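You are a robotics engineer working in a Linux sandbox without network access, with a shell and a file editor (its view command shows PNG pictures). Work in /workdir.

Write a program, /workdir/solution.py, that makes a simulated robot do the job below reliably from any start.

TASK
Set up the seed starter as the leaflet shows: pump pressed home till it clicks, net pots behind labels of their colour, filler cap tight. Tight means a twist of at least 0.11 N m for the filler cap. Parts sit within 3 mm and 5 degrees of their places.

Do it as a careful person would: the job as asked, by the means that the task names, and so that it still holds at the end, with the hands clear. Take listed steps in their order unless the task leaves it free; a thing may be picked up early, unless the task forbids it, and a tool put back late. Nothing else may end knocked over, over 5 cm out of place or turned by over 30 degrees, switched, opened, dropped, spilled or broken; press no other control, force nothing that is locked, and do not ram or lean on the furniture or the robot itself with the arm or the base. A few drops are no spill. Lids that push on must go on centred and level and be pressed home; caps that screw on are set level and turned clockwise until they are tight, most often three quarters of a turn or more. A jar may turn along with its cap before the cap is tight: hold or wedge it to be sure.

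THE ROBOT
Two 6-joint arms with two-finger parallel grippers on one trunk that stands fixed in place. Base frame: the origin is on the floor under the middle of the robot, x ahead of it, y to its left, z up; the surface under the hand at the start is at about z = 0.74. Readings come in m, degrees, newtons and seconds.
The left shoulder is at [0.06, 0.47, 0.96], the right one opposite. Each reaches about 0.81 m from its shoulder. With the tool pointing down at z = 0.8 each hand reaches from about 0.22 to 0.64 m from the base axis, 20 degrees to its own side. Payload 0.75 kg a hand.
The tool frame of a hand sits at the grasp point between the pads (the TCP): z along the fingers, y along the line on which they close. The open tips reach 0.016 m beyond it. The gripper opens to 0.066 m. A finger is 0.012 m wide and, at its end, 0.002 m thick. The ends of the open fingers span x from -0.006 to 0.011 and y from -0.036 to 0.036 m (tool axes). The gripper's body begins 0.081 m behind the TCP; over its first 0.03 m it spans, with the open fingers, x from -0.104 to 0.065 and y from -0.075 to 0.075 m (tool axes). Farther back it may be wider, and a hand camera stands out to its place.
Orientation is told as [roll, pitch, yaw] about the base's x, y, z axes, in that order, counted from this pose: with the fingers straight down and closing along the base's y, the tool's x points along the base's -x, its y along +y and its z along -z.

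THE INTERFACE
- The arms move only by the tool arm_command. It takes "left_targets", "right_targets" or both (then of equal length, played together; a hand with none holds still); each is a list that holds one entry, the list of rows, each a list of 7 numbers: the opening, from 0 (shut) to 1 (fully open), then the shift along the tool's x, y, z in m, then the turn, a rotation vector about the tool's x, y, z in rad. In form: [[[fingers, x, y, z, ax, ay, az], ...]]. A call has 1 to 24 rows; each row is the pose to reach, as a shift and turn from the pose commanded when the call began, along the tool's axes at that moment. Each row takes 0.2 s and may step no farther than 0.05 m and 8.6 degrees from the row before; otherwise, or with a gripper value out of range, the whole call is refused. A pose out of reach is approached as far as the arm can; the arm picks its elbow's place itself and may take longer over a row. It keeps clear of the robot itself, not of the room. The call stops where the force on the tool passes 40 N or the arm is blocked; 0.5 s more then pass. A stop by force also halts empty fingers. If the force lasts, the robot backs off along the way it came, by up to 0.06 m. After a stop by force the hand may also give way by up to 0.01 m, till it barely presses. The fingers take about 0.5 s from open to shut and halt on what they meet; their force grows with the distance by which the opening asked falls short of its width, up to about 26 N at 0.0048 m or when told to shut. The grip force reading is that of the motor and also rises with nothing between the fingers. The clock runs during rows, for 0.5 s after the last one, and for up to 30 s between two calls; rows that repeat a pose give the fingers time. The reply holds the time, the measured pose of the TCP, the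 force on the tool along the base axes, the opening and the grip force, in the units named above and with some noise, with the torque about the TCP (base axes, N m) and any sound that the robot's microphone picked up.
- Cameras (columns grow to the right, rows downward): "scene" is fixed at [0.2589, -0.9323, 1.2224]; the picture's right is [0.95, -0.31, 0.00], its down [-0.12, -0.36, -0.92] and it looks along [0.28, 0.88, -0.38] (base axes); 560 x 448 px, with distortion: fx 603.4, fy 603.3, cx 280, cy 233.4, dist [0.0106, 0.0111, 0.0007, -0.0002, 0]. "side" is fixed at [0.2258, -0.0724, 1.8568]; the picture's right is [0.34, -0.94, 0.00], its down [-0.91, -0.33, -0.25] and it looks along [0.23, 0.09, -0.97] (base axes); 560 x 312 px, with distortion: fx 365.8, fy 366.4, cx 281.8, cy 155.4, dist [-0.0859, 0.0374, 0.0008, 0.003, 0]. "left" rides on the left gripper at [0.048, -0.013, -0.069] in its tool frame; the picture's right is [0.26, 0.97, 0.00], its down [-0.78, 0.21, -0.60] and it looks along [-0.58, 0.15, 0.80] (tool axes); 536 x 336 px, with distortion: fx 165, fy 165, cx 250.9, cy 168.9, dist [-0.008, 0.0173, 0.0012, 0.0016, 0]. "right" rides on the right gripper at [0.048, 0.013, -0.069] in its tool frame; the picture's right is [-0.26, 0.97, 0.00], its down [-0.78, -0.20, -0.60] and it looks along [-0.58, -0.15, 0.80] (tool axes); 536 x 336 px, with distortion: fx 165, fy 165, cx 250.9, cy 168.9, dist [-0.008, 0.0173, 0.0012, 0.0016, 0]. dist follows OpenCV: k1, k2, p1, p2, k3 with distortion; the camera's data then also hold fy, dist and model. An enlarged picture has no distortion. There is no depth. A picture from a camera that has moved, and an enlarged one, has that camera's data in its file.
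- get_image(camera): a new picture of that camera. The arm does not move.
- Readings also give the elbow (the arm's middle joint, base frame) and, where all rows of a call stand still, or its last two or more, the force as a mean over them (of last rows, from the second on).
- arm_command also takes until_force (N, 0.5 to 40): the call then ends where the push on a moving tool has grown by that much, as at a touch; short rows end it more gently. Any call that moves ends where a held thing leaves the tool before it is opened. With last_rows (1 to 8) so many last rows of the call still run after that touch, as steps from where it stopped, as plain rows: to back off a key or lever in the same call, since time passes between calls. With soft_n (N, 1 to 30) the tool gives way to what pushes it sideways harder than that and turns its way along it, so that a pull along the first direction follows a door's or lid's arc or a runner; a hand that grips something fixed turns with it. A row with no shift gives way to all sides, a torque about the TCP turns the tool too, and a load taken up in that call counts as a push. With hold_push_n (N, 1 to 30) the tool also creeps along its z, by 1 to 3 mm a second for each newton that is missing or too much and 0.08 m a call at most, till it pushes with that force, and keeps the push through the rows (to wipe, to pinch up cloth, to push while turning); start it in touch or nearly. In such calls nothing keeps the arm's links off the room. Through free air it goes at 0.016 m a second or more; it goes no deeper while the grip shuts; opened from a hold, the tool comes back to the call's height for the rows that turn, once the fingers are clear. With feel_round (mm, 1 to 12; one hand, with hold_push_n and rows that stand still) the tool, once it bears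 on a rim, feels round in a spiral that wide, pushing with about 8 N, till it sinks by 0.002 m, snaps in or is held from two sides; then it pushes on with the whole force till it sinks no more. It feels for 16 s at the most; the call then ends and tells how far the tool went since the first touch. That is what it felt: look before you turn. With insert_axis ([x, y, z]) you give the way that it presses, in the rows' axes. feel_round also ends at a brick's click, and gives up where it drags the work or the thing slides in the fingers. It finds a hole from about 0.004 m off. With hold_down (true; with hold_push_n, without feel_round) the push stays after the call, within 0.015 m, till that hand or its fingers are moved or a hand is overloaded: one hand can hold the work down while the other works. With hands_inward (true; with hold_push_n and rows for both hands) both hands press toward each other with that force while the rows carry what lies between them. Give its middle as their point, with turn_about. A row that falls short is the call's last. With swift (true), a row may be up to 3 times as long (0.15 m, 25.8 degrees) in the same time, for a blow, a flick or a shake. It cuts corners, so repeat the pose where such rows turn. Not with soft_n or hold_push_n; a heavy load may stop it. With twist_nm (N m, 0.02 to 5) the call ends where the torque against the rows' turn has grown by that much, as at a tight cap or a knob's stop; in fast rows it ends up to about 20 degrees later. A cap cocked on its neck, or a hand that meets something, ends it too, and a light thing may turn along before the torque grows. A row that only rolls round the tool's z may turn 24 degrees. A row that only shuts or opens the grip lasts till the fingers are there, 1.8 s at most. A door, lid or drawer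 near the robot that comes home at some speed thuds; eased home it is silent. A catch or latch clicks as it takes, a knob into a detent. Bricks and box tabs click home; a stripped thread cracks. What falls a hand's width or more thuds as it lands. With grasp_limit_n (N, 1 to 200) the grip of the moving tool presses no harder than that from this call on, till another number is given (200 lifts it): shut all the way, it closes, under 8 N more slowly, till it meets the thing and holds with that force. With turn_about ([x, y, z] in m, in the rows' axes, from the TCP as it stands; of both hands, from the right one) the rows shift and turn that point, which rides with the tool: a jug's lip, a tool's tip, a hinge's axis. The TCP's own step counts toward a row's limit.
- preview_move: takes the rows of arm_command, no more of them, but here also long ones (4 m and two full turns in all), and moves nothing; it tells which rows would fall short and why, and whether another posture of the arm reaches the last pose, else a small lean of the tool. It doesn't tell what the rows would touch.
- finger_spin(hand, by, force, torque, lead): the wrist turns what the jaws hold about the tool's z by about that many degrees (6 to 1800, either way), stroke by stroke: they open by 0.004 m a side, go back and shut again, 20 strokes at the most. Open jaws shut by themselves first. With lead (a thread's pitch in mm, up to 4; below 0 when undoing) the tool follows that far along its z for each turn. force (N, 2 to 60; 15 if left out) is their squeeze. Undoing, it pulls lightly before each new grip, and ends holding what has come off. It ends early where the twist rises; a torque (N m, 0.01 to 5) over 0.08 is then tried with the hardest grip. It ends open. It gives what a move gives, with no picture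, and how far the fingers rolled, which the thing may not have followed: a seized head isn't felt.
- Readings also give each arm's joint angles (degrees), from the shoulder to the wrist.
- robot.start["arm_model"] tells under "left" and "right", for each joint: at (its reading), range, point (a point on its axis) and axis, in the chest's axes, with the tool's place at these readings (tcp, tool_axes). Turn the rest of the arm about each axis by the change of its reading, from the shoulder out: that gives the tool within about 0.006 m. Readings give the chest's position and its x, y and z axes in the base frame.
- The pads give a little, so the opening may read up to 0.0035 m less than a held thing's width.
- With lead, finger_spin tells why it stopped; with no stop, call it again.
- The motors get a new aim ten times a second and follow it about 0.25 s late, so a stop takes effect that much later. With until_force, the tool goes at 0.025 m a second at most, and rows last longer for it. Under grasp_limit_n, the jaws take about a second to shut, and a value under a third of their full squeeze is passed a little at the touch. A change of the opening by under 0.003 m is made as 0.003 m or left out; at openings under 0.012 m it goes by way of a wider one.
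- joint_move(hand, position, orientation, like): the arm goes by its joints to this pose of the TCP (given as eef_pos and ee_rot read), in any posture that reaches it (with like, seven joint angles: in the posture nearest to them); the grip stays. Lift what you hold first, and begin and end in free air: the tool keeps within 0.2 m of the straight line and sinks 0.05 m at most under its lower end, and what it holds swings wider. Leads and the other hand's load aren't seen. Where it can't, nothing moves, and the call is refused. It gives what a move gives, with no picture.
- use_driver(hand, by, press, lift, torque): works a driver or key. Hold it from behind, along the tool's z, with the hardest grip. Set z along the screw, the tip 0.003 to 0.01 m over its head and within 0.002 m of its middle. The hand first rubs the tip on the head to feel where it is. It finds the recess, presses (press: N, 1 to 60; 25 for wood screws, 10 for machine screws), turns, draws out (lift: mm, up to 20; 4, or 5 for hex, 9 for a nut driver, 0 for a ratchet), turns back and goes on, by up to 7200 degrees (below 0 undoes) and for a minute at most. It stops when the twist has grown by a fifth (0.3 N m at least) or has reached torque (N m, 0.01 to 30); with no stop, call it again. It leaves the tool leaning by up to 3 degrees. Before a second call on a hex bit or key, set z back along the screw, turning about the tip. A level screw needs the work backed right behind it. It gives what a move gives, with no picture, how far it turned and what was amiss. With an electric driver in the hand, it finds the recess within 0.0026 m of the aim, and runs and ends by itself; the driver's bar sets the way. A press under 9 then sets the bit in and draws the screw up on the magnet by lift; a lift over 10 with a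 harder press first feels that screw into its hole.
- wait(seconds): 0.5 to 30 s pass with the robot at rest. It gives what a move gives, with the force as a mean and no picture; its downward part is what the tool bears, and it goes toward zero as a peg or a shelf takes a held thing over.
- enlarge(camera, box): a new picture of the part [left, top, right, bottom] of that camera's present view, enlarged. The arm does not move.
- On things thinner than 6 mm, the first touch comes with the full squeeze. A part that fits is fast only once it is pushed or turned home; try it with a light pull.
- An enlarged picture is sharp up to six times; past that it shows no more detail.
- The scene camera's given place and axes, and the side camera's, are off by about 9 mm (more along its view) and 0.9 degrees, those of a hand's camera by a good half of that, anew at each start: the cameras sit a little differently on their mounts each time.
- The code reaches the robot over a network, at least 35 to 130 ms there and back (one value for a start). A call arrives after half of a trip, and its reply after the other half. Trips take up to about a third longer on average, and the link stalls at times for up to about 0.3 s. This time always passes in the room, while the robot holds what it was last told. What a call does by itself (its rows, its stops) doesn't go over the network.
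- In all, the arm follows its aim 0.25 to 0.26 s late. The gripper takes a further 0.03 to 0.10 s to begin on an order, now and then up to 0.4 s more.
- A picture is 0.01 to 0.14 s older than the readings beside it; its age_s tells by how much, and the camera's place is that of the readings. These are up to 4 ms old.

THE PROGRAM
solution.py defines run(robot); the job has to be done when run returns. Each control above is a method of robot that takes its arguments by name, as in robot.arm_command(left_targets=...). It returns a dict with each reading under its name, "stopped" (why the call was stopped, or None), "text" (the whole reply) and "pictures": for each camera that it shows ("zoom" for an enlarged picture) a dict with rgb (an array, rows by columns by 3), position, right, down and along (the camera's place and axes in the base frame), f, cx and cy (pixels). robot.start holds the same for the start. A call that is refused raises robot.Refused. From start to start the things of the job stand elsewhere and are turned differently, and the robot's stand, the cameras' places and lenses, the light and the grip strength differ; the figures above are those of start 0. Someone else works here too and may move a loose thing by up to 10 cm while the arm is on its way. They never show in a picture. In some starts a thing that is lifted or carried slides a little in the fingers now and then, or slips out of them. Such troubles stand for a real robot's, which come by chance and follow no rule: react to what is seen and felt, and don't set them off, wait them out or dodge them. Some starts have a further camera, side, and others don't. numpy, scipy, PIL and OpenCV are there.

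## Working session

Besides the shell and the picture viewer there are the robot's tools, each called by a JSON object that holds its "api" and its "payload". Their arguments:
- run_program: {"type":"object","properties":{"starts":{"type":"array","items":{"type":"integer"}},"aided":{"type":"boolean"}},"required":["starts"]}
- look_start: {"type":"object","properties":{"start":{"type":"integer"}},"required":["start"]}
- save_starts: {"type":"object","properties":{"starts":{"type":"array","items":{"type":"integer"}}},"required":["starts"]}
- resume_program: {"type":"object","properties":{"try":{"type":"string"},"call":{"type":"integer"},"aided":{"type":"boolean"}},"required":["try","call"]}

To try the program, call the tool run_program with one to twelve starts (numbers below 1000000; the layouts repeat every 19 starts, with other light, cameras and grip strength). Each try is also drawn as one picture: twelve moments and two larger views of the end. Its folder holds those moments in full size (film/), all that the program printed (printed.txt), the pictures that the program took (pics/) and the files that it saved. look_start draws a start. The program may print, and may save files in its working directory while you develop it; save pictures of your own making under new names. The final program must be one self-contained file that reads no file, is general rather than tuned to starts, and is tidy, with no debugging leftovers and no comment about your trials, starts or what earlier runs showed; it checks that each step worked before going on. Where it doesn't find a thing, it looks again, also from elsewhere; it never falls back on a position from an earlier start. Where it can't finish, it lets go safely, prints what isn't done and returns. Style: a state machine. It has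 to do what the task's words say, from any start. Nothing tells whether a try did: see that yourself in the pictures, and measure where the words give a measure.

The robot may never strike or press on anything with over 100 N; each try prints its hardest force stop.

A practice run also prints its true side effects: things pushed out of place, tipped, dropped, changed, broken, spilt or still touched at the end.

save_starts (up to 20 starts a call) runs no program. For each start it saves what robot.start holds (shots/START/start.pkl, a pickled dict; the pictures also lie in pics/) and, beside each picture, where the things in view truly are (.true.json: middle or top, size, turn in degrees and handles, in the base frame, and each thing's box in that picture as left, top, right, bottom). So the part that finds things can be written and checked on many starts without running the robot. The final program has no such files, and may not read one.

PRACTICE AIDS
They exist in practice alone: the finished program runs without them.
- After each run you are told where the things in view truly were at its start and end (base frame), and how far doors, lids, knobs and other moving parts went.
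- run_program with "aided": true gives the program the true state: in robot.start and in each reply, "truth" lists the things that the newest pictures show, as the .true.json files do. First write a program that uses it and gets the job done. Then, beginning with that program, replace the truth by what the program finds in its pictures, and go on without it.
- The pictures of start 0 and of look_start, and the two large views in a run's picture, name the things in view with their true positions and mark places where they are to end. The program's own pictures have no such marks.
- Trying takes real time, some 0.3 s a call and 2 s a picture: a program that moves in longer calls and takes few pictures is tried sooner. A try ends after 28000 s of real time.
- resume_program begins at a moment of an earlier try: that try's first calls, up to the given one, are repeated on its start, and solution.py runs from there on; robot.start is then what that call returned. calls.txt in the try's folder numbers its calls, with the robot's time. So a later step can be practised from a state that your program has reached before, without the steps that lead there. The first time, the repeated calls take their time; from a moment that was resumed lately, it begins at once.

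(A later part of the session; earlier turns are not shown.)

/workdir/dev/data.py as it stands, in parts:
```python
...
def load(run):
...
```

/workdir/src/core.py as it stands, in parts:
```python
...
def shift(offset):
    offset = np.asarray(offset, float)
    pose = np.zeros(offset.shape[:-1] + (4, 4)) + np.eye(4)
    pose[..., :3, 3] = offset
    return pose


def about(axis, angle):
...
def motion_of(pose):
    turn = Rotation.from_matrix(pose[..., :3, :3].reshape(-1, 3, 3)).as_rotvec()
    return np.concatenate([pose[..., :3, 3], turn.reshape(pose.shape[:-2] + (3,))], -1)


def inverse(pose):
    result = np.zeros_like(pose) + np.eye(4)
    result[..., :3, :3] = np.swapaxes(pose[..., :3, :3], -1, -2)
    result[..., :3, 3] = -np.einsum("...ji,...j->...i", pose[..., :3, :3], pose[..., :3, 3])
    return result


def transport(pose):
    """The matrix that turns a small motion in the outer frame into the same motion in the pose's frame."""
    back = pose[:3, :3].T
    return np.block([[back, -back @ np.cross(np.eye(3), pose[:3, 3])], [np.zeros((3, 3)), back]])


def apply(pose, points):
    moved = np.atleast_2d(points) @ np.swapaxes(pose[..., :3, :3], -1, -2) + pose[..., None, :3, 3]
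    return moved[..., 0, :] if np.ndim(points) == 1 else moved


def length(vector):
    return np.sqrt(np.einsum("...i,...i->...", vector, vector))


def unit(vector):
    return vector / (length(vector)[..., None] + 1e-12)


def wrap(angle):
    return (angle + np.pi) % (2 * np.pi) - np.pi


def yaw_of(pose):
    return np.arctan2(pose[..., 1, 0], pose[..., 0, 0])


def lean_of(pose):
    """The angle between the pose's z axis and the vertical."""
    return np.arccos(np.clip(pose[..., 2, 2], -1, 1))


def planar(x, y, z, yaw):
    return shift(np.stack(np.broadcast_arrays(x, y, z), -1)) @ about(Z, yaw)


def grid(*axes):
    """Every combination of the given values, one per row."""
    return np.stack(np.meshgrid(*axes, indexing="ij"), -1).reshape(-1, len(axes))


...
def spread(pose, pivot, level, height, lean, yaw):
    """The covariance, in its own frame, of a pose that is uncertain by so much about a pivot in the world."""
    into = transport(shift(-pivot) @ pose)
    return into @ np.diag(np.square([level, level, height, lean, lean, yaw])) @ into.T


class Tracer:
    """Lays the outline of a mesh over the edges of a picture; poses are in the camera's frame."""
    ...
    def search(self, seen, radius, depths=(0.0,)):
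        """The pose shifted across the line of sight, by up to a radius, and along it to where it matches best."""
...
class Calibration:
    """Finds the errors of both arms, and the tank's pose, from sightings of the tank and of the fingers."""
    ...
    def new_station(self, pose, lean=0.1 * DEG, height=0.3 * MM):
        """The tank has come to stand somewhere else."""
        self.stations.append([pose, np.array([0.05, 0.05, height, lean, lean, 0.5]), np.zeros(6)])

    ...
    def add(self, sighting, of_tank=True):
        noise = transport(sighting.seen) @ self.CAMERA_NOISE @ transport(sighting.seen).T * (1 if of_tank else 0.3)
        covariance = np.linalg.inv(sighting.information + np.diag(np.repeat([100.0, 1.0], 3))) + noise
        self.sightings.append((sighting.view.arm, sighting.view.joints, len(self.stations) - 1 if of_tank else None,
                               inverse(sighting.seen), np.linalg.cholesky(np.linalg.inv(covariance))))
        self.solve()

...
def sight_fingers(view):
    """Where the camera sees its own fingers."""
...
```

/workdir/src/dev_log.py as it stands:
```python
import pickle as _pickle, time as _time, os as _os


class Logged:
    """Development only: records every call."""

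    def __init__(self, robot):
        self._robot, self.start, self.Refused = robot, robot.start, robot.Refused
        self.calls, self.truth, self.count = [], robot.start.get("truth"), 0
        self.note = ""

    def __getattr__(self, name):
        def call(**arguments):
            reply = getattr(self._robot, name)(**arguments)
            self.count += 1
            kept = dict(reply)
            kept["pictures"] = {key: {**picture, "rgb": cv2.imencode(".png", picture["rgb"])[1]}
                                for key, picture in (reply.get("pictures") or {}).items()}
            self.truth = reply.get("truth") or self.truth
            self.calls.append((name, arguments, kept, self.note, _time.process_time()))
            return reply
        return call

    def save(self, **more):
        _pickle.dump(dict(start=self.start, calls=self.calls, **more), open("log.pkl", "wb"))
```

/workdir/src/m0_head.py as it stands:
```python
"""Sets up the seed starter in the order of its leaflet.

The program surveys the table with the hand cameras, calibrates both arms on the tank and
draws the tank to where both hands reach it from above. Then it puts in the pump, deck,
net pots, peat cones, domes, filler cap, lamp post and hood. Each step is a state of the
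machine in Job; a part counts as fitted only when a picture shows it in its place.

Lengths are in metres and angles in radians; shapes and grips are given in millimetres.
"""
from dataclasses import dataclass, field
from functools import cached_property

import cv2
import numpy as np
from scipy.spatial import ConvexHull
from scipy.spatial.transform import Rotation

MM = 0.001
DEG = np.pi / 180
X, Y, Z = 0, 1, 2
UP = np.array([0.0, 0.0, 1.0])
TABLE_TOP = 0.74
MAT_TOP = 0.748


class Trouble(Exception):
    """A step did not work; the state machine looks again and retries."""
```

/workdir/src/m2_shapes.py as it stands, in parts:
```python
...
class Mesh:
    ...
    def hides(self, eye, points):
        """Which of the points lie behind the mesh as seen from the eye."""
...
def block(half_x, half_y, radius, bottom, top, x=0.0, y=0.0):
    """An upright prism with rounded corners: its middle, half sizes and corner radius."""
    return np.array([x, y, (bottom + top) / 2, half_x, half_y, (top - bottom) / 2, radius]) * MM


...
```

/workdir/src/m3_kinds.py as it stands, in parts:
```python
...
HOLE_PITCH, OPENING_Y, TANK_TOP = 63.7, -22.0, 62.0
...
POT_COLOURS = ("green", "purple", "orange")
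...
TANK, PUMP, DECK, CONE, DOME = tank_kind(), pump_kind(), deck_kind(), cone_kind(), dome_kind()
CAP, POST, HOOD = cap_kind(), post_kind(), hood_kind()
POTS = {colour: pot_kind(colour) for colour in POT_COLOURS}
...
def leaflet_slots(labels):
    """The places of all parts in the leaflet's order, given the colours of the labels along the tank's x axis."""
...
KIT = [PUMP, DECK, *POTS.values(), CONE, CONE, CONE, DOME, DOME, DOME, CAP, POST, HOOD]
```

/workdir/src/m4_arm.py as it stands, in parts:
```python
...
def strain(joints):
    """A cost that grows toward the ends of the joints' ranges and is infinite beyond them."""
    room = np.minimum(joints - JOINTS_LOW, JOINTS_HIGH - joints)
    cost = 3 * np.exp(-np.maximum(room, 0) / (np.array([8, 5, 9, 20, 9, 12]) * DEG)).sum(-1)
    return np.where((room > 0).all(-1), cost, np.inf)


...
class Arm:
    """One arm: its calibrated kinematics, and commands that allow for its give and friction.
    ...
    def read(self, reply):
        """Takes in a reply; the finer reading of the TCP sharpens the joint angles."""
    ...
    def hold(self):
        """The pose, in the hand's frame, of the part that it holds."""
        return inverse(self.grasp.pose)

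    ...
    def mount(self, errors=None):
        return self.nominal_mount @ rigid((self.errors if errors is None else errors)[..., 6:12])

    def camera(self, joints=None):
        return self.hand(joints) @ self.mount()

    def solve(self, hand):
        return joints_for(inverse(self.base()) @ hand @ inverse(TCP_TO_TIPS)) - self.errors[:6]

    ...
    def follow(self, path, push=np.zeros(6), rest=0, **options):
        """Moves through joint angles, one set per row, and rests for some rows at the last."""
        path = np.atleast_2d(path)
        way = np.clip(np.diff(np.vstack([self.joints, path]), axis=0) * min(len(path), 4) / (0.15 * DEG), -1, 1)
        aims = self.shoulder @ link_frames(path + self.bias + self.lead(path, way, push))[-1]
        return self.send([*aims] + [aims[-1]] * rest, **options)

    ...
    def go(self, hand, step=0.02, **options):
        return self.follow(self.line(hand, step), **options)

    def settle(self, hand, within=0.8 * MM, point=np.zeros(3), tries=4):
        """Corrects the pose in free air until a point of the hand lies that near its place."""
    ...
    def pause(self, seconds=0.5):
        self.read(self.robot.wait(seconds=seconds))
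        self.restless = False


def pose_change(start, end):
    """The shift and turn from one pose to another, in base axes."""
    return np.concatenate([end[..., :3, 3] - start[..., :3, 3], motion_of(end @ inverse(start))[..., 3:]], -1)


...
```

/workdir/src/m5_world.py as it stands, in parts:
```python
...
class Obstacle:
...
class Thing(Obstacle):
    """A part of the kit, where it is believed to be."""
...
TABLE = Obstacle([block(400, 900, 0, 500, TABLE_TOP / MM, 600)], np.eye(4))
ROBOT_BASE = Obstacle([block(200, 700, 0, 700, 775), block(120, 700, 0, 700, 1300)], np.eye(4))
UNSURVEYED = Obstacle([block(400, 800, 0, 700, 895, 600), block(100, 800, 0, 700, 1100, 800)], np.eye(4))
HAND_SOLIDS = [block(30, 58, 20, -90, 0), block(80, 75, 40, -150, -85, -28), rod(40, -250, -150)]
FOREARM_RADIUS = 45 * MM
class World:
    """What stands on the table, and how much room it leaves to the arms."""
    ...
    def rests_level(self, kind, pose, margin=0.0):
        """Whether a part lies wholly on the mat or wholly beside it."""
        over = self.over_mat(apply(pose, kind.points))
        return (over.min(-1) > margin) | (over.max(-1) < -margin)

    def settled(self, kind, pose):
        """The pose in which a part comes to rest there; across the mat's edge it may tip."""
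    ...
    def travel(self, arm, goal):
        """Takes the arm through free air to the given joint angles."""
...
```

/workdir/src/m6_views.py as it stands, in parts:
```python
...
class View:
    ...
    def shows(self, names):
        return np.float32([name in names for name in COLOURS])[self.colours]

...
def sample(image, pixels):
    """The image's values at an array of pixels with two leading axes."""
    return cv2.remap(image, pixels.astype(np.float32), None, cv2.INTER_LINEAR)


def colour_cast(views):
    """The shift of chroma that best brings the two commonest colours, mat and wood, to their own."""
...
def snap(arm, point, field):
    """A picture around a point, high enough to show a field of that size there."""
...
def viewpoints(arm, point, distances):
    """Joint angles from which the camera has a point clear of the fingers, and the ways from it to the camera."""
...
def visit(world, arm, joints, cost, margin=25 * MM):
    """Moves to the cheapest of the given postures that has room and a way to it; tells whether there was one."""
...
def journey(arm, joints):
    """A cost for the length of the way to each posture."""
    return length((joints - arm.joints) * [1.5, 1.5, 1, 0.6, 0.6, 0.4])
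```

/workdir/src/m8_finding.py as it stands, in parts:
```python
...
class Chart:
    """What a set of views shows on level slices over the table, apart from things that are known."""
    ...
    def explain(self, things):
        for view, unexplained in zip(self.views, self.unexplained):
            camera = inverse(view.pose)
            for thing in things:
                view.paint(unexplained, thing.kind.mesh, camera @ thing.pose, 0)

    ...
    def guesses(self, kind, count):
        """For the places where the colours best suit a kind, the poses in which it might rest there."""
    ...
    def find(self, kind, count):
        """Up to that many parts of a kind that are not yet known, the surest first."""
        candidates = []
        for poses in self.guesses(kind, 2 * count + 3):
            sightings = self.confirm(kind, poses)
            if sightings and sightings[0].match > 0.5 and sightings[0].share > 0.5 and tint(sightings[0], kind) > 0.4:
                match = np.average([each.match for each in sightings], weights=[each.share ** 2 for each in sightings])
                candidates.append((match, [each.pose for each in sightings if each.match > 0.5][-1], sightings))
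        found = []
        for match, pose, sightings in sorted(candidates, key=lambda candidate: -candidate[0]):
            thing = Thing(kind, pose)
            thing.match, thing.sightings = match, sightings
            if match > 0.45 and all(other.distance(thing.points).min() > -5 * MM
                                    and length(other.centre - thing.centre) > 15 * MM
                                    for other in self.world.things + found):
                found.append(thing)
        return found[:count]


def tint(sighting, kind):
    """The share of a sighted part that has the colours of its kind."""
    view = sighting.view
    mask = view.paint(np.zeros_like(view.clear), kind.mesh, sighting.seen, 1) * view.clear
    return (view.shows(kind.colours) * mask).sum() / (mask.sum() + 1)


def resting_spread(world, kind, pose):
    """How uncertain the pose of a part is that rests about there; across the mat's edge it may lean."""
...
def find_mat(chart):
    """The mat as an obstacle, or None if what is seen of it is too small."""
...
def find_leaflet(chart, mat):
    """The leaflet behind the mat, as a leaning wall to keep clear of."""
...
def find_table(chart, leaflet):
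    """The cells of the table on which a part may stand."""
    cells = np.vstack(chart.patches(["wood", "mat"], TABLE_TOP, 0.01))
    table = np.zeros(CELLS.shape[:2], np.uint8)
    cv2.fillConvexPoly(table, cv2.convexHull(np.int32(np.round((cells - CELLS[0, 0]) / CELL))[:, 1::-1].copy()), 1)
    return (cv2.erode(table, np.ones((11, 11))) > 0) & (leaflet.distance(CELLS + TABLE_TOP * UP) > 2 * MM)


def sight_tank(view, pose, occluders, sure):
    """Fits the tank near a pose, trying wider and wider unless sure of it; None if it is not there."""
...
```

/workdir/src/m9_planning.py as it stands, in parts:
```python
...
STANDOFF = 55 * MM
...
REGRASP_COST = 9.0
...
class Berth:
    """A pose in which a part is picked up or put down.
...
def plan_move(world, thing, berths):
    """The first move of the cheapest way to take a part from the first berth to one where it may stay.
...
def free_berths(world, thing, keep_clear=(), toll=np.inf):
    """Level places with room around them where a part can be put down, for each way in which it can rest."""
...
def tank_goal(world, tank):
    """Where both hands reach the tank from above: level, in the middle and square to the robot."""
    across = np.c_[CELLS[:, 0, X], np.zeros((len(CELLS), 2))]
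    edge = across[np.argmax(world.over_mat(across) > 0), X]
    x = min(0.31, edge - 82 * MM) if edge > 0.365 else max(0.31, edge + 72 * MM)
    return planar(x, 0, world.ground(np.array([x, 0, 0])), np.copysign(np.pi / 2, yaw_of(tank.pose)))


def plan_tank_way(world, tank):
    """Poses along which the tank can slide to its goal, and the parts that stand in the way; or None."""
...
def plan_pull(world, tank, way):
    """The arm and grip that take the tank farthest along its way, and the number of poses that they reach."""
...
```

```bash
cd /workdir
cat > src/ma_looking.py <<'EOF'
# ------------------------------------------------------------------------------- looking

REST_POSTURE = np.array([0, -25, 105, 0, 85, 0]) * DEG
SURVEY_POINTS = [(0.28, 0.36), (0.41, 0.36), (0.54, 0.36), (0.67, 0.36), (0.67, 0.1), (0.54, 0.1), (0.41, 0.1), (0.28, 0.1)]


def give_way(world, arm):
    """Takes the other arm to its rest, so that this one has the table to itself."""
    for other in world.arms:
        if other is not arm and np.abs(other.joints - REST_POSTURE).max() > 10 * DEG:
            world.travel(other, REST_POSTURE)


def nearest_arm(world, point):
    return min(world.arms, key=lambda arm: length(arm.shoulder[:3, 3] - point) + bool(arm.held))


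def look_at(world, arm, point, distances, field, earlier=(), toward=UP, weight=1.0):
    """A picture of a point, from about a given direction and unlike earlier ones; None if there is no way."""
    give_way(world, arm)
    joints, ways = viewpoints(arm, point, distances)
    cost = strain(joints) + weight * np.arccos(np.clip(ways @ toward, -1, 1))
    unlike = [length(joints - view.joints) for view in earlier if view.arm is arm]
    cost += -2 * np.minimum(np.min(unlike, 0), 1.5) if unlike else 0.3 * journey(arm, joints)
    return snap(arm, point, field) if visit(world, arm, joints, cost) else None


def survey(world, toward=UP):
    """Overlapping pictures of the whole table."""
    views = []
    for arm in world.arms:
        give_way(world, arm)
        for x, y in SURVEY_POINTS:
            point = np.array([x, np.copysign(y, arm.shoulder[Y, 3]), TABLE_TOP])
            joints, ways = viewpoints(arm, point, [0.33, 0.38])
            cost = (strain(joints) + 4 * np.arccos(np.clip(ways @ toward, -1, 1)) + 0.5 * journey(arm, joints)
                    + 4 * arm.camera(joints)[:, X, X] ** 2)
            if visit(world, arm, joints, cost):
                views.append(snap(arm, point, 0.3))
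    return views


def sight(world, view, thing, covariance, radius=0.0, pose=None):
    """The best fit of a part within a radius of where it is expected."""
    tracer = Tracer(view, thing.kind.mesh, [other for other in world.things if other is not thing])
    expected = inverse(view.pose) @ (thing.pose if pose is None else pose)
    starts = [expected] + [tracer.search(expected, radius * part) for part in (0.4, 1.0) if radius]
    return max((tracer.fit(start, expected, covariance) for start in starts), key=lambda sighting: sighting.merit)


def credible(sighting, kind):
    return sighting.match > 0.5 and sighting.share > 0.2 and tint(sighting, kind) > 0.35


def close_up(arm, thing):
    return snap(arm, thing.centre, 2 * thing.kind.mesh.radius + 30 * MM)


def measure_grasp(world, arm):
    """Finds in a picture how the part sits in the fingers; tells whether it was seen there."""
    thing, into = arm.held, transport(arm.hold)
    view = close_up(arm, thing)
    for looseness in (1.0, 3.0):
        play = np.array([2 * MM * looseness, 0.7 * MM, 2 * MM * looseness, 2 * DEG, 4 * DEG * looseness, 2 * DEG])
        sighting = sight(world, view, thing, into @ np.diag(play ** 2) @ into.T, 4 * MM * looseness)
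        if credible(sighting, thing.kind):
            arm.grasp = replace(arm.grasp, pose=inverse(arm.mount() @ sighting.seen))
            thing.pose = arm.hand() @ arm.hold
            return True
    return False


def label_votes(view, tank, occluders):
    """For each label along the tank's x axis, the share of its area that shows each pot colour."""
    votes = []
    for place in (-1, 0, 1):
        points = apply(tank.pose, grid(place * HOLE_PITCH + np.arange(-18, 19, 3), [-64.5], np.arange(20, 43, 2)) * MM)
        hidden = [thing.kind.mesh.hides(apply(inverse(thing.pose), view.pose[:3, 3]), apply(inverse(thing.pose), points))
                  for thing in occluders]
        pixels = view.pixels(apply(inverse(view.pose), points))[None]
        votes.append([(sample(view.shows([colour]) * view.clear, pixels)[0] * ~np.any(hidden, 0)).mean()
                      for colour in POT_COLOURS])
    return np.array(votes)
EOF
cat > src/mb_handling.py <<'EOF'
# ------------------------------------------------------------------------------ handling

CREEP = 2.5 * MM
SLIDE_FORCE = 6.0


def raised(pose, height):
    return shift(UP * height) @ pose


def backed(hand, distance):
    return hand @ shift(-UP * distance)


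def move_freely(arm, hand, step=0.012):
    if arm.go(hand, step):
        raise Trouble(f"the {arm.side} hand was stopped: {arm.reply['stopped']}")


def hover(world, arm, hand, opening):
    """Brings the open hand to where it begins its approach to a pose."""
    give_way(world, arm)
    arm.opening = opening
    world.travel(arm, arm.solve(backed(hand, STANDOFF)))


def close_on(arm, hand, grip, squeeze):
    """Approaches a pose along the fingers, shuts them there and checks the width of what they hold."""
    move_freely(arm, backed(hand, 0.55 * STANDOFF))
    arm.settle(backed(hand, 0.55 * STANDOFF), 1.5 * MM)
    move_freely(arm, hand, 2 * CREEP)
    if length(arm.hand()[:3, 3] - hand[:3, 3]) > 6 * MM:
        raise Trouble("the fingers met something on their way to a grip")
    arm.settle(hand, 1.2 * MM, tries=2)
    arm.grip(0, squeeze)
    for _ in range(4):
        if arm.width > grip.width + 2 * MM:
            arm.pause()
    if not -6 * MM < arm.width - grip.width < 4 * MM:
        raise Trouble(f"the fingers shut to {arm.width / MM:.0f} mm instead of {grip.width / MM:.0f}")


def let_go(arm, opening):
    """Takes the tension out of the arm, opens the fingers and draws them back."""
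    arm.bias = np.zeros(6)
    arm.follow(arm.joints)
    arm.held = None
    arm.grip(opening)
    move_freely(arm, backed(arm.hand(), 0.3 * STANDOFF), 2 * CREEP)
    move_freely(arm, backed(arm.hand(), 0.7 * STANDOFF))


def slide(arm, hands):
    """Drags what the hand holds along a row of poses, leaning into the friction, and closes in on the last."""
    ways = unit(np.diff(hands[:, :3, 3], axis=0) * [1, 1, 0])
    if arm.follow(arm.solve(hands[1:]), np.c_[SLIDE_FORCE * ways, 0 * ways]):
        raise Trouble(f"the tank does not slide: {arm.reply['stopped']}")
    lead = np.zeros(6)
    for _ in range(3):
        miss = arm.solve(hands[-1]) - arm.joints
        if length(hands[-1, :2, 3] - arm.hand()[:2, 3]) < 6 * MM and np.abs(miss).max() < 3 * DEG:
            return
        lead = np.clip(lead + 0.7 * miss, -5 * DEG, 5 * DEG)
        push = SLIDE_FORCE * unit((hands[-1, :3, 3] - arm.hand()[:3, 3]) * [1, 1, 0])
        if arm.follow(np.linspace(arm.joints, arm.joints + miss + lead, 5)[1:], np.r_[push, 0, 0, 0]):
            return


class Fitter:
    """Moves the part in a hand about its seat; heights and offsets are counted from there."""

    def __init__(self, arm, seat):
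        self.arm, self.seat = arm, seat

    def hand(self, height, offset=(0.0, 0.0)):
        return self.seat @ shift([*offset, height]) @ self.arm.grasp.pose

    @property
    def place(self):
        """Where the part's foot is."""
        return (inverse(self.seat) @ self.arm.hand() @ self.arm.hold)[:3, 3]

    def poise(self, height, offset=(0.0, 0.0), within=0.7 * MM):
        move_freely(self.arm, self.hand(height, offset), 3 * CREEP)
        self.arm.settle(self.hand(height, offset), within, self.arm.hold[:3, 3])

    def lower(self, height, offset=(0.0, 0.0), force=0.0, step=CREEP):
        """Lowers the part toward a height, pressing down with a force; tells how far above that it stays."""
        self.arm.go(self.hand(height, offset), step, push=np.r_[-force * self.seat[:3, Z], 0, 0, 0], rest=1)
        return self.place[Z] - height


def set_down(fitter):
    fitter.poise(8 * MM, within=2 * MM)
    fitter.lower(-0.5 * MM)
EOF
cat > src/mc_job.py <<'EOF'
# --------------------------------------------------------------------- the state machine

class Job:
    """The state machine. Each state is a method that does one step and returns the next state."""

    def __init__(self, robot):
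        self.arms = [Arm(robot, side) for side in ("left", "right")]
        self.world, self.calibration = World(self.arms), Calibration(self.arms)
        self.views, self.slots, self.labels = [], [], None
        self.tank = self.tank_way = None
        self.part = self.slot = self.move = None
        self.state = "wake"

    def step(self):
        self.state = getattr(self, self.state)()

    # Getting to know the table.

    def wake(self):
        """Each hand camera finds its own fingers, and so its place on the hand."""
        for arm in self.arms:
            for turn in (0, 35, -35):
                self.world.travel(arm, REST_POSTURE + np.eye(6)[5] * turn * DEG)
                sighting = sight_fingers(snap(arm, apply(arm.hand(), -12 * MM * UP), 0.08))
                if sighting.match > 0.65:
                    self.calibration.add(sighting, of_tank=False)
                    break
        return "survey_table"

    def survey_table(self):
        self.views = survey(self.world)
        for arm in self.arms:
            arm.colour_cast = colour_cast([view for view in self.views if view.arm is arm])
        return "find_tank"

    def find_tank(self):
        for poses in Chart(self.world, self.views).guesses(TANK, 4):
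            guess = poses[len(poses) // 4]
            point = apply(guess, TANK.mesh.centre)
            view = look_at(self.world, self.arms[-1], point, [0.24, 0.3], 0.25)
            sightings = [sight_tank(view, guess @ turn, [], False) for turn in about(Z, [0, np.pi]) if view]
            if any(sightings):
                best = max(filter(None, sightings), key=lambda sighting: sighting.merit)
                self.tank = Thing(TANK, planar(*best.pose[:2, 3], MAT_TOP, yaw_of(best.pose)))
                self.world.things.append(self.tank)
                self.calibration.new_station(self.tank.pose)
                self.calibration.add(best)
                return "calibrate"
        raise Trouble("the tank was not found")

    def calibrate(self):
        if min(self.view_tank(arm, 5) for arm in self.arms[::-1]) < 3:
            raise Trouble("the tank was not seen well enough")
        return "find_parts"

    def view_tank(self, arm, count):
        """Looks at the tank from several sides, which calibrates the arm; tells how many looks showed it."""
        views, shown = [], 0
        for _ in range(count + 2):
            self.tank.pose = self.calibration.tank
            view = look_at(self.world, arm, self.tank.centre, [0.24, 0.3], 0.23, views)
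            if view is None:
                break
            views.append(view)
            sighting = sight_tank(view, self.tank.pose, self.others(self.tank), shown > 1)
            if sighting:
                self.calibration.add(sighting)
                shown += 1
            if shown == count:
                break
        self.tank.pose = self.calibration.tank
        return shown

    def others(self, thing):
        return [other for other in self.world.things if other is not thing]

    def find_parts(self):
        world, chart = self.world, Chart(self.world, self.views)
        world.mat = find_mat(chart)
        if world.mat is None:
            raise Trouble("the mat was not found")
        leaflet = find_leaflet(chart, world.mat)
        world.table = find_table(chart, leaflet)
        world.fixtures = [TABLE, ROBOT_BASE, world.mat, leaflet]
        chart = Chart(world, self.views)
        for kind in [HOOD, DECK, *POTS.values(), CAP, PUMP, DOME, CONE, POST]:
            found = chart.find(kind, KIT.count(kind))
            world.things += found
            chart.explain(found)
            if kind is POST and found and lean_of(found[0].pose) < 10 * DEG:
                world.fixtures.append(Obstacle(POST_HOLDER, found[0].pose))
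        self.views = []
        return "read_labels"

    def read_labels(self):
        """Reads the colours of the labels, if the tank's front can be seen where it stands."""
        views, votes = [], 0
        toward = unit(UP - self.tank.pose[:3, Y])
        while self.labels is None and len(views) < 3 and (self.tank_placed() or toward[X] < 0.3):
            point = apply(self.tank.pose, np.array([0, -64, 31]) * MM)
            views.append(look_at(self.world, self.arms[len(views) % 2 - 1], point, [0.2, 0.26], 0.18, (), toward, 8))
            if views[-1]:
                votes += label_votes(views[-1], self.tank, self.others(self.tank))
                order = votes.argmax(1)
                if len(set(order)) == 3 and (votes.max(1) > 0.1 + 0.7 * votes.sum(1)).all():
                    self.labels = [POT_COLOURS[index] for index in order]
        if not self.tank_placed():
            return "clear_way"
        if self.labels is None:
            raise Trouble("the labels could not be read")
        self.slots = self.slots or leaflet_slots(self.labels)
        return "next_part"

    # Bringing the tank within reach.

    def tank_placed(self):
        off = motion_of(inverse(tank_goal(self.world, self.tank)) @ self.tank.pose)
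        return length(off[:2]) < 28 * MM and abs(off[5]) < 12 * DEG and lean_of(self.tank.pose) < 1.2 * DEG

    def clear_way(self):
        plan = plan_tank_way(self.world, self.tank)
        if plan is None:
            raise Trouble("the tank has no way to the front")
        self.tank_way, blockers = plan
        if not blockers:
            return "pull_tank"
        self.part, self.slot = blockers[0], None
        return "plan"

    def pull_tank(self):
        plan = plan_pull(self.world, self.tank, self.tank_way)
        if plan is None:
            raise Trouble("no hand can take hold of the tank")
        move, count = plan
        arm, opening = move.arm, move.berth.opening(move.grip)
        hover(self.world, arm, self.tank.pose @ move.grip.pose, opening)
        self.watch_tank(arm)
        close_on(arm, self.tank.pose @ move.grip.pose, move.grip, TANK.squeeze)
        slide(arm, self.tank_way[:count] @ move.grip.pose)
        pose = arm.hand() @ inverse(move.grip.pose)
        self.tank.pose = planar(*pose[:2, 3], self.tank_way[count - 1, Z, 3], yaw_of(pose))
        let_go(arm, opening)
        self.tank.pose = self.world.settled(TANK, self.tank.pose)
        level = self.world.rests_level(TANK, self.tank.pose, 8 * MM)
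        self.calibration.new_station(self.tank.pose, *(() if level else (4 * DEG, 4 * MM)))
        for each in sorted(self.arms, key=lambda each: each is not arm):
            if self.view_tank(each, 3) < 2:
                raise Trouble("the tank was not seen after it was moved")
        return "read_labels"

    def watch_tank(self, arm):
        """Checks the tank's pose in a picture from where the hand is, and sharpens it for work nearby."""
        self.tank.pose = self.calibration.tank
        view = snap(arm, self.tank.centre, 0.2)
        near = spread(self.tank.pose, arm.hand()[:3, 3], 2 * MM, 2 * MM, 0.5 * DEG, 0.5 * DEG)
        sighting = sight(self.world, view, self.tank, near, 4 * MM)
        if sighting.match < 0.6:
            raise Trouble("the tank is not where it was")
        self.calibration.add(sighting)
        self.tank.pose = sight(self.world, view, self.tank, near / 9, pose=self.calibration.tank).pose

    # Moving one part.

    def next_part(self):
        self.slot = next((slot for slot in self.slots if slot.thing is None), None)
        if self.slot is None:
            return "finish"
        fitted = [slot.thing for slot in self.slots]
        loose = [thing for thing in self.world.things if thing.kind is self.slot.kind and thing not in fitted]
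        if not loose:
            raise Trouble(f"no {self.slot.kind.name} is known")
        self.part = min(loose, key=lambda thing: length(thing.centre - self.tank.centre))
        return "plan"

    def plan(self):
        """Chooses the next pick or put: straight to the goal if that is good, else by way of the table."""
        berths, self.move = [Berth(self.part.pose)], None
        if self.slot:
            berths.append(Berth(self.tank.pose @ self.slot.pose, self.slot.rise, 3 * MM, 0.0, True))
            self.move = plan_move(self.world, self.part, berths)
            if self.move is None or self.move.cost > REGRASP_COST + 3:
                self.move = plan_move(self.world, self.part, berths + free_berths(self.world, self.part))
        else:
            lane = [Obstacle([block(135, 74, 10, 0, 62)], pose) for pose in self.tank_way[::2]]
            self.move = plan_move(self.world, self.part, berths + free_berths(self.world, self.part, lane, 0.0))
        if self.move is None:
            raise Trouble(f"no way to move the {self.part.kind.name}")
        return "pick" if not self.move.arm.held else "fit" if self.move.berth.snug else "put_down"

    def pick(self):
        world, part, move, arm = self.world, self.part, self.move, self.move.arm
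        grip = replace(move.grip, pose=inverse(part.pose) @ move.pose @ move.grip.pose)
        hover(world, arm, part.pose @ grip.pose, move.berth.opening(grip))
        sighting = sight(world, close_up(arm, part), part, resting_spread(world, part.kind, part.pose), 10 * MM)
        if not credible(sighting, part.kind):
            raise Trouble(f"the {part.kind.name} is not where it was")
        part.pose = sighting.pose
        close_on(arm, part.pose @ grip.pose, grip, part.kind.squeeze)
        arm.held, arm.grasp = part, replace(move.grip)
        move_freely(arm, raised(arm.hand(), move.berth.rise), 2 * CREEP)
        if not measure_grasp(world, arm):
            raise Trouble(f"the {part.kind.name} is not seen in the fingers")
        return "plan"

    def carry(self):
        """Brings the part over the place where it goes, and looks at how it sits in the fingers there."""
        move, arm = self.move, self.move.arm
        self.world.travel(arm, arm.solve(raised(move.pose, move.berth.rise) @ arm.grasp.pose))
        if not measure_grasp(self.world, arm):
            raise Trouble(f"the {self.part.kind.name} is not seen in the fingers")

    def put_down(self):
        move, arm = self.move, self.move.arm
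        self.carry()
        set_down(Fitter(arm, move.pose))
        let_go(arm, move.berth.opening(arm.grasp))
        self.part.pose = self.world.settled(self.part.kind, move.pose)
        return "plan" if self.slot or not np.isfinite(move.berth.toll) else "clear_way"

    def fit(self):
        move, arm, slot = self.move, self.move.arm, self.slot
        self.carry()
        twin = inverse(move.berth.pose) @ move.pose
        self.watch_tank(arm)
        fitter = Fitter(arm, self.tank.pose @ slot.pose @ twin)
        fitter.poise(slot.mouth + 6 * MM)
        fitter.lower(-1 * MM)
        let_go(arm, move.berth.opening(arm.grasp))
        return "check"

    def check(self):
        close_up(self.move.arm, self.part)
        self.slot.thing = self.part
        return "next_part"

    def finish(self):
        for arm in self.arms:
            self.world.travel(arm, REST_POSTURE)
        return "done"


def run(robot):
    job = Job(robot)
    while job.state != "done":
        job.step()
EOF
sed -i 's/from dataclasses import dataclass, field/from dataclasses import dataclass, field, replace/' src/m0_head.py
sed -i 's/^HAND_SOLIDS = /POST_HOLDER = [block(20, 16, 0, 0, 14)]\nHAND_SOLIDS = /' src/m5_world.py
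cat > src/dev_run.py <<'EOF'
import io as _io, traceback as _tb, glob as _glob, json as _json
_NAMES = {'seed starter tank': TANK, 'grow deck': DECK, 'green net pot': POTS['green'], 'purple net pot': POTS['purple'],
          'orange net pot': POTS['orange'], 'peat cone': CONE, 'sprouting dome': DOME, 'lamp post': POST,
          'lamp hood': HOOD, 'water pump': PUMP, 'filler cap': CAP}


def _shared(robot):
    table = {"robot": robot, **{"kind " + name: kind for name, kind in _NAMES.items()}}
    table.update({name: value for name, value in globals().items()
                  if isinstance(value, Obstacle) or isinstance(value, type) and value.__module__ == Job.__module__})
    return table


def _dump(job, robot, path):
    ids = {id(value): name for name, value in _shared(robot).items()}
    for view in job.views:
        view.fields = {}
        for name in ("image", "colours", "clear"):
            view.__dict__.pop(name, None)

    class P(_pickle.Pickler):
        def persistent_id(self, value):
            return ids.get(id(value))
    with open(path, "wb") as file:
        P(file).dump((job, robot.count))


def _load(robot, path):
    table = _shared(robot)

    class U(_pickle.Unpickler):
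        def persistent_load(self, name):
            return table[name]
    job, robot.count = U(open(path, "rb")).load()
    return job


def _say(*words):
    with open("trace.txt", "a") as file:
        print(*words, file=file)


_measure = measure_grasp


def measure_grasp(world, arm):
    before = arm.grasp.pose
    seen = _measure(world, arm)
    change = motion_of(inverse(arm.grasp.pose) @ before)
    _say("     grasp", seen, (change[:3] / MM).round(1), (change[3:] / DEG).round(1), "w", round(arm.width / MM, 1))
    return seen


_sight = sight


def sight(world, view, thing, covariance, radius=0.0, pose=None):
    found = _sight(world, view, thing, covariance, radius, pose)
    start = thing.pose if pose is None else pose
    _say("     sight #%d" % view.arm.robot.count, thing.kind.name, "m%.2f s%.2f t%.2f" % (found.match, found.share, tint(found, thing.kind)),
         ((apply(found.pose, thing.kind.mesh.centre) - apply(start, thing.kind.mesh.centre)) / MM).round(1),
         (pose_change(start, found.pose)[3:] / DEG).round(1))
    if hasattr(view.arm.robot, "sights"):
        view.arm.robot.sights.append((view.arm.robot.count, thing.kind, found))
    return found


_lower = Fitter.lower


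def _logged_lower(self, height, *more, **named):
    left = _lower(self, height, *more, **named)
    _say("     lower to %.1f" % (height / MM), named or "", "->", (self.place / MM).round(1), self.arm.reply["stopped"] or "")
    return left


Fitter.lower = _logged_lower


def _truth_line(job, robot):
    things = {t["name"]: t for t in robot.truth or []}
    if "seed starter tank" in things:
        robot.true_tank = things["seed starter tank"]
    tank = getattr(robot, "true_tank", None)
    mine = [t for t in robot.truth or [] if job.part and _NAMES.get(t["name"]) is job.part.kind]
    if tank and mine:
        frame = inverse(planar(*tank["centre"], tank["yaw"] * DEG) @ shift([0, 0, -0.043]))
        t = min(mine, key=lambda t: length(np.array(t["centre"]) - job.part.centre))
        _say("     TRUE", t["name"], (apply(frame, np.array(t["centre"])) / MM).round(1), "yaw", round(wrap((t["yaw"] - tank["yaw"]) * DEG) / DEG),
             "tilt", t["tilt"], "| believed", (apply(inverse(job.tank.pose), job.part.centre) / MM).round(1))


def _drive(job, robot, config, save=True):
    np.set_printoptions(suppress=True, linewidth=200)
    while job.state != "done":
        if save:
            _dump(job, robot, "state_%d_%s.pkl" % (robot.count, job.state))
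        move = job.move
        _say("#%d t%.0f" % (robot.count, max(arm.reply["time"] for arm in job.arms)), job.state,
             job.part.kind.name if job.part else "",
             "%s lean %d w%.0f cost %.1f" % (move.arm.side, 180 - lean_of(move.pose @ move.grip.pose) / DEG, move.grip.width / MM, move.cost)
             if move and job.state in ("pick", "fit", "put_down") else "")
        here = job.state + (" " + job.part.kind.name if job.part else "")
        if any(here.startswith(stop) for stop in config.get("stop", [])):
            return
        robot.note, state = here, job.state
        job.step()
        if state in ("check", "tighten"):
            _truth_line(job, robot)


def run(robot):
    cv2.setNumThreads(1)
    config = _json.load(open("/workdir/tmp/dev.json"))
    robot = Logged(robot)
    try:
        if robot.start["time"] > 0.3:
            job = _load(robot, config["resume"])
            robot.first = robot.count
            _say("resumed", config["resume"], robot.start["time"], max(arm.reply["time"] for arm in job.arms))
        else:
            job = Job(robot)
        if "experiment" in globals():
            experiment(job, robot)
        else:
            _drive(job, robot, config)
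    except Exception:
        _say(_tb.format_exc(limit=-3))
    finally:
        robot.save(first=getattr(robot, "__dict__").get("first", 0))
EOF
python3 - <<'EOF'
p='/workdir/src/dev_log.py';s=open(p).read()
s=s.replace('''    def __getattr__(self, name):
''','''    def __getattr__(self, name):
        if name not in ("arm_command", "enlarge", "get_image", "wait", "joint_move", "finger_spin", "preview_move"):
            raise AttributeError(name)

''')
open(p,'w').write(s)
p='/workdir/src/m8_finding.py';s=open(p).read()
s=s.replace("            thing.match, thing.sightings = match, sightings\n","").replace("if each.match > 0.5][-1], sightings))","if each.match > 0.5][-1]))").replace("for match, pose, sightings in sorted","for match, pose in sorted")
open(p,'w').write(s)
EOF
echo '{"stop":["fit pump"]}' > tmp/dev.json; src/build.sh dev_log.py dev_run.py; python3 -c "import solution"
```

```text
(no output)
```

{"api": "run_program", "payload": {"starts": [19,22,26,27], "aided": true}}

```text
start 19: the program ran to its end; ended at 336 s after 197 calls; force stops 0; side effects: starter pump is still touched; picture: runs/015_start19/film.png
truly, at the start (base frame, m): seed starter tank middle [0.577, -0.04, 0.791], turned -90.0 degrees; grow deck middle [0.44, -0.04, 0.756], turned -90.0 degrees; green net pot middle [0.51, 0.215, 0.77], turned -90.0 degrees; peat cone middle [0.66, 0.12, 0.772], turned -112.0 degrees; sprouting dome middle [0.255, -0.226, 0.759], turned -157.0 degrees; purple net pot middle [0.498, 0.295, 0.77], turned -123.0 degrees; peat cone middle [0.456, 0.362, 0.764], turned 35.0 degrees; sprouting dome middle [0.297, -0.13, 0.759], turned -33.0 degrees; orange net pot middle [0.504, 0.156, 0.77], turned -5.0 degrees; peat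 cone middle [0.585, 0.327, 0.772], turned 133.0 degrees; sprouting dome middle [0.468, -0.262, 0.767], turned -84.0 degrees; lamp post middle [0.525, -0.22, 0.819], turned -90.0 degrees; lamp hood middle [0.589, -0.38, 0.759], turned 72.0 degrees; water pump middle [0.435, 0.135, 0.771], turned -90.0 degrees; filler cap middle [0.435, 0.225, 0.756], turned -90.0 degrees; green potting mat middle [0.545, -0.04, 0.751], turned -90.0 degrees
truly, at the end (base frame, m): seed starter tank middle [0.29, 0.002, 0.783], turned -89.0 degrees; grow deck middle [0.338, -0.399, 0.748], turned -60.0 degrees; green net pot middle [0.51, 0.215, 0.77], turned -90.0 degrees; peat cone middle [0.66, 0.12, 0.772], turned -112.0 degrees; sprouting dome middle [0.255, -0.226, 0.759], turned -157.0 degrees; purple net pot middle [0.498, 0.295, 0.77], turned -123.0 degrees; peat cone middle [0.456, 0.362, 0.764], turned 35.0 degrees; sprouting dome middle [0.439, -0.359, 0.767], turned -45.0 degrees; orange net pot middle [0.504, 0.156, 0.77], turned -5.0 degrees; peat cone middle [0.585, 0.327, 0.772], turned 133.0 degrees; sprouting dome middle [0.468, -0.262, 0.767], turned -84.0 degrees; lamp post middle [0.525, -0.22, 0.819], turned -90.0 degrees; lamp hood middle [0.589, -0.38, 0.759], turned 72.0 degrees; water pump middle [0.435, 0.134, 0.797], turned -90.0 degrees; filler cap middle [0.435, 0.225, 0.756], turned -90.0 degrees; green potting mat middle [0.545, -0.04, 0.751], turned -90.0 degrees

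start 22: the program ran to its end; ended at 400 s after 246 calls; force stops 0; side effects: starter pump is still touched; picture: runs/015_start22/film.png
truly, at the start (base frame, m): seed starter tank middle [0.609, -0.052, 0.791], turned -84.0 degrees; grow deck middle [0.35, 0.007, 0.754], turned -151.0 degrees; green net pot middle [0.51, 0.215, 0.77], turned -90.0 degrees; peat cone middle [0.647, 0.139, 0.772], turned -17.0 degrees; sprouting dome middle [0.294, -0.137, 0.759], turned 100.0 degrees; purple net pot middle [0.51, 0.29, 0.77], turned -90.0 degrees; peat cone middle [0.44, 0.378, 0.752], turned 0.0 degrees; sprouting dome middle [0.438, -0.176, 0.767], turned -137.0 degrees; orange net pot middle [0.51, 0.14, 0.77], turned -90.0 degrees; peat cone middle [0.65, 0.217, 0.772], turned -35.0 degrees; sprouting dome middle [0.412, -0.393, 0.767], turned -96.0 degrees; lamp post middle [0.525, -0.22, 0.819], turned -90.0 degrees; lamp hood middle [0.631, -0.406, 0.759], turned -100.0 degrees; water pump middle [0.418, 0.141, 0.763], turned -5.0 degrees; filler cap middle [0.435, 0.225, 0.756], turned -90.0 degrees; green potting mat middle [0.545, -0.04, 0.751], turned -90.0 degrees
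truly, at the end (base frame, m): seed starter tank middle [0.31, -0.015, 0.783], turned -90.0 degrees; grow deck middle [0.602, 0.401, 0.748], turned -180.0 degrees; green net pot middle [0.51, 0.215, 0.77], turned -90.0 degrees; peat cone middle [0.647, 0.139, 0.772], turned -17.0 degrees; sprouting dome middle [0.343, -0.239, 0.759], turned 68.0 degrees; purple net pot middle [0.51, 0.29, 0.77], turned -90.0 degrees; peat cone middle [0.44, 0.378, 0.752], turned 0.0 degrees; sprouting dome middle [0.442, -0.279, 0.767], turned 95.0 degrees; orange net pot middle [0.51, 0.14, 0.77], turned -90.0 degrees; peat cone middle [0.65, 0.217, 0.772], turned -35.0 degrees; sprouting dome middle [0.412, -0.393, 0.767], turned -96.0 degrees; lamp post middle [0.525, -0.22, 0.819], turned -90.0 degrees; lamp hood middle [0.631, -0.406, 0.759], turned -100.0 degrees; water pump middle [0.361, 0.281, 0.789], turned -140.0 degrees; filler cap middle [0.435, 0.225, 0.756], turned -90.0 degrees; green potting mat middle [0.544, -0.04, 0.751], turned -90.0 degrees

start 26: the program ran to its end; ended at 295 s after 175 calls; force stops 0; side effects: starter pump is still touched; picture: runs/015_start26/film.png
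truly, at the start (base frame, m): seed starter tank middle [0.579, -0.013, 0.791], turned 174.0 degrees; grow deck middle [0.346, -0.041, 0.753], turned -52.0 degrees; green net pot middle [0.51, 0.215, 0.77], turned -90.0 degrees; peat cone middle [0.673, -0.157, 0.772], turned 52.0 degrees; sprouting dome middle [0.304, -0.194, 0.759], turned 62.0 degrees; purple net pot middle [0.51, 0.29, 0.77], turned -90.0 degrees; peat cone middle [0.624, 0.196, 0.772], turned 156.0 degrees; sprouting dome middle [0.303, -0.291, 0.759], turned -36.0 degrees; orange net pot middle [0.506, 0.152, 0.77], turned -60.0 degrees; peat cone middle [0.607, 0.381, 0.752], turned -5.0 degrees; sprouting dome middle [0.302, -0.398, 0.759], turned -4.0 degrees; lamp post middle [0.525, -0.22, 0.819], turned -90.0 degrees; lamp hood middle [0.617, -0.398, 0.759], turned -59.0 degrees; water pump middle [0.435, 0.135, 0.771], turned -90.0 degrees; filler cap middle [0.435, 0.225, 0.756], turned -90.0 degrees; green potting mat middle [0.545, -0.04, 0.751], turned -90.0 degrees
truly, at the end (base frame, m): seed starter tank middle [0.3, -0.009, 0.783], turned 94.0 degrees; grow deck middle [0.44, -0.298, 0.756], turned -90.0 degrees; green net pot middle [0.51, 0.215, 0.77], turned -90.0 degrees; peat cone middle [0.673, -0.157, 0.772], turned 52.0 degrees; sprouting dome middle [0.304, -0.194, 0.759], turned 62.0 degrees; purple net pot middle [0.51, 0.29, 0.77], turned -90.0 degrees; peat cone middle [0.624, 0.196, 0.772], turned 156.0 degrees; sprouting dome middle [0.303, -0.291, 0.759], turned -36.0 degrees; orange net pot middle [0.506, 0.152, 0.77], turned -60.0 degrees; peat cone middle [0.607, 0.381, 0.752], turned -5.0 degrees; sprouting dome middle [0.302, -0.398, 0.759], turned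 -4.0 degrees; lamp post middle [0.525, -0.22, 0.819], turned -90.0 degrees; lamp hood middle [0.617, -0.398, 0.759], turned -59.0 degrees; water pump middle [0.435, 0.134, 0.797], turned -90.0 degrees; filler cap middle [0.435, 0.225, 0.756], turned -90.0 degrees; green potting mat middle [0.544, -0.04, 0.751], turned -90.0 degrees

start 27: the program ran to its end; ended at 173 s after 109 calls; force stops 0; side effects: starter deck is still touched; picture: runs/015_start27/film.png
truly, at the start (base frame, m): seed starter tank middle [0.583, -0.059, 0.791], turned 91.0 degrees; grow deck middle [0.378, 0.004, 0.755], turned -49.0 degrees; green net pot middle [0.498, 0.229, 0.77], turned 122.0 degrees; peat cone middle [0.635, 0.166, 0.772], turned -164.0 degrees; sprouting dome middle [0.459, -0.415, 0.767], turned -58.0 degrees; purple net pot middle [0.51, 0.29, 0.77], turned -90.0 degrees; peat cone middle [0.612, 0.285, 0.772], turned 101.0 degrees; sprouting dome middle [0.34, -0.142, 0.759], turned 180.0 degrees; orange net pot middle [0.522, 0.134, 0.77], turned 144.0 degrees; peat cone middle [0.564, 0.273, 0.772], turned -23.0 degrees; sprouting dome middle [0.332, -0.387, 0.759], turned -6.0 degrees; lamp post middle [0.525, -0.22, 0.819], turned -90.0 degrees; lamp hood middle [0.647, -0.389, 0.759], turned -51.0 degrees; water pump middle [0.435, 0.135, 0.771], turned -90.0 degrees; filler cap middle [0.435, 0.225, 0.756], turned -90.0 degrees; green potting mat middle [0.545, -0.04, 0.751], turned -90.0 degrees
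truly, at the end (base frame, m): seed starter tank middle [0.583, -0.059, 0.791], turned 91.0 degrees; grow deck middle [0.308, 0.035, 0.749], turned -40.0 degrees; green net pot middle [0.498, 0.229, 0.77], turned 122.0 degrees; peat cone middle [0.635, 0.166, 0.772], turned -164.0 degrees; sprouting dome middle [0.459, -0.415, 0.767], turned -58.0 degrees; purple net pot middle [0.51, 0.29, 0.77], turned -90.0 degrees; peat cone middle [0.612, 0.285, 0.772], turned 101.0 degrees; sprouting dome middle [0.34, -0.142, 0.759], turned 180.0 degrees; orange net pot middle [0.522, 0.134, 0.77], turned 144.0 degrees; peat cone middle [0.564, 0.273, 0.772], turned -23.0 degrees; sprouting dome middle [0.332, -0.387, 0.759], turned -6.0 degrees; lamp post middle [0.525, -0.22, 0.819], turned -90.0 degrees; lamp hood middle [0.647, -0.389, 0.759], turned -51.0 degrees; water pump middle [0.435, 0.135, 0.771], turned -90.0 degrees; filler cap middle [0.435, 0.225, 0.756], turned -90.0 degrees; green potting mat middle [0.545, -0.04, 0.751], turned -90.0 degrees
```

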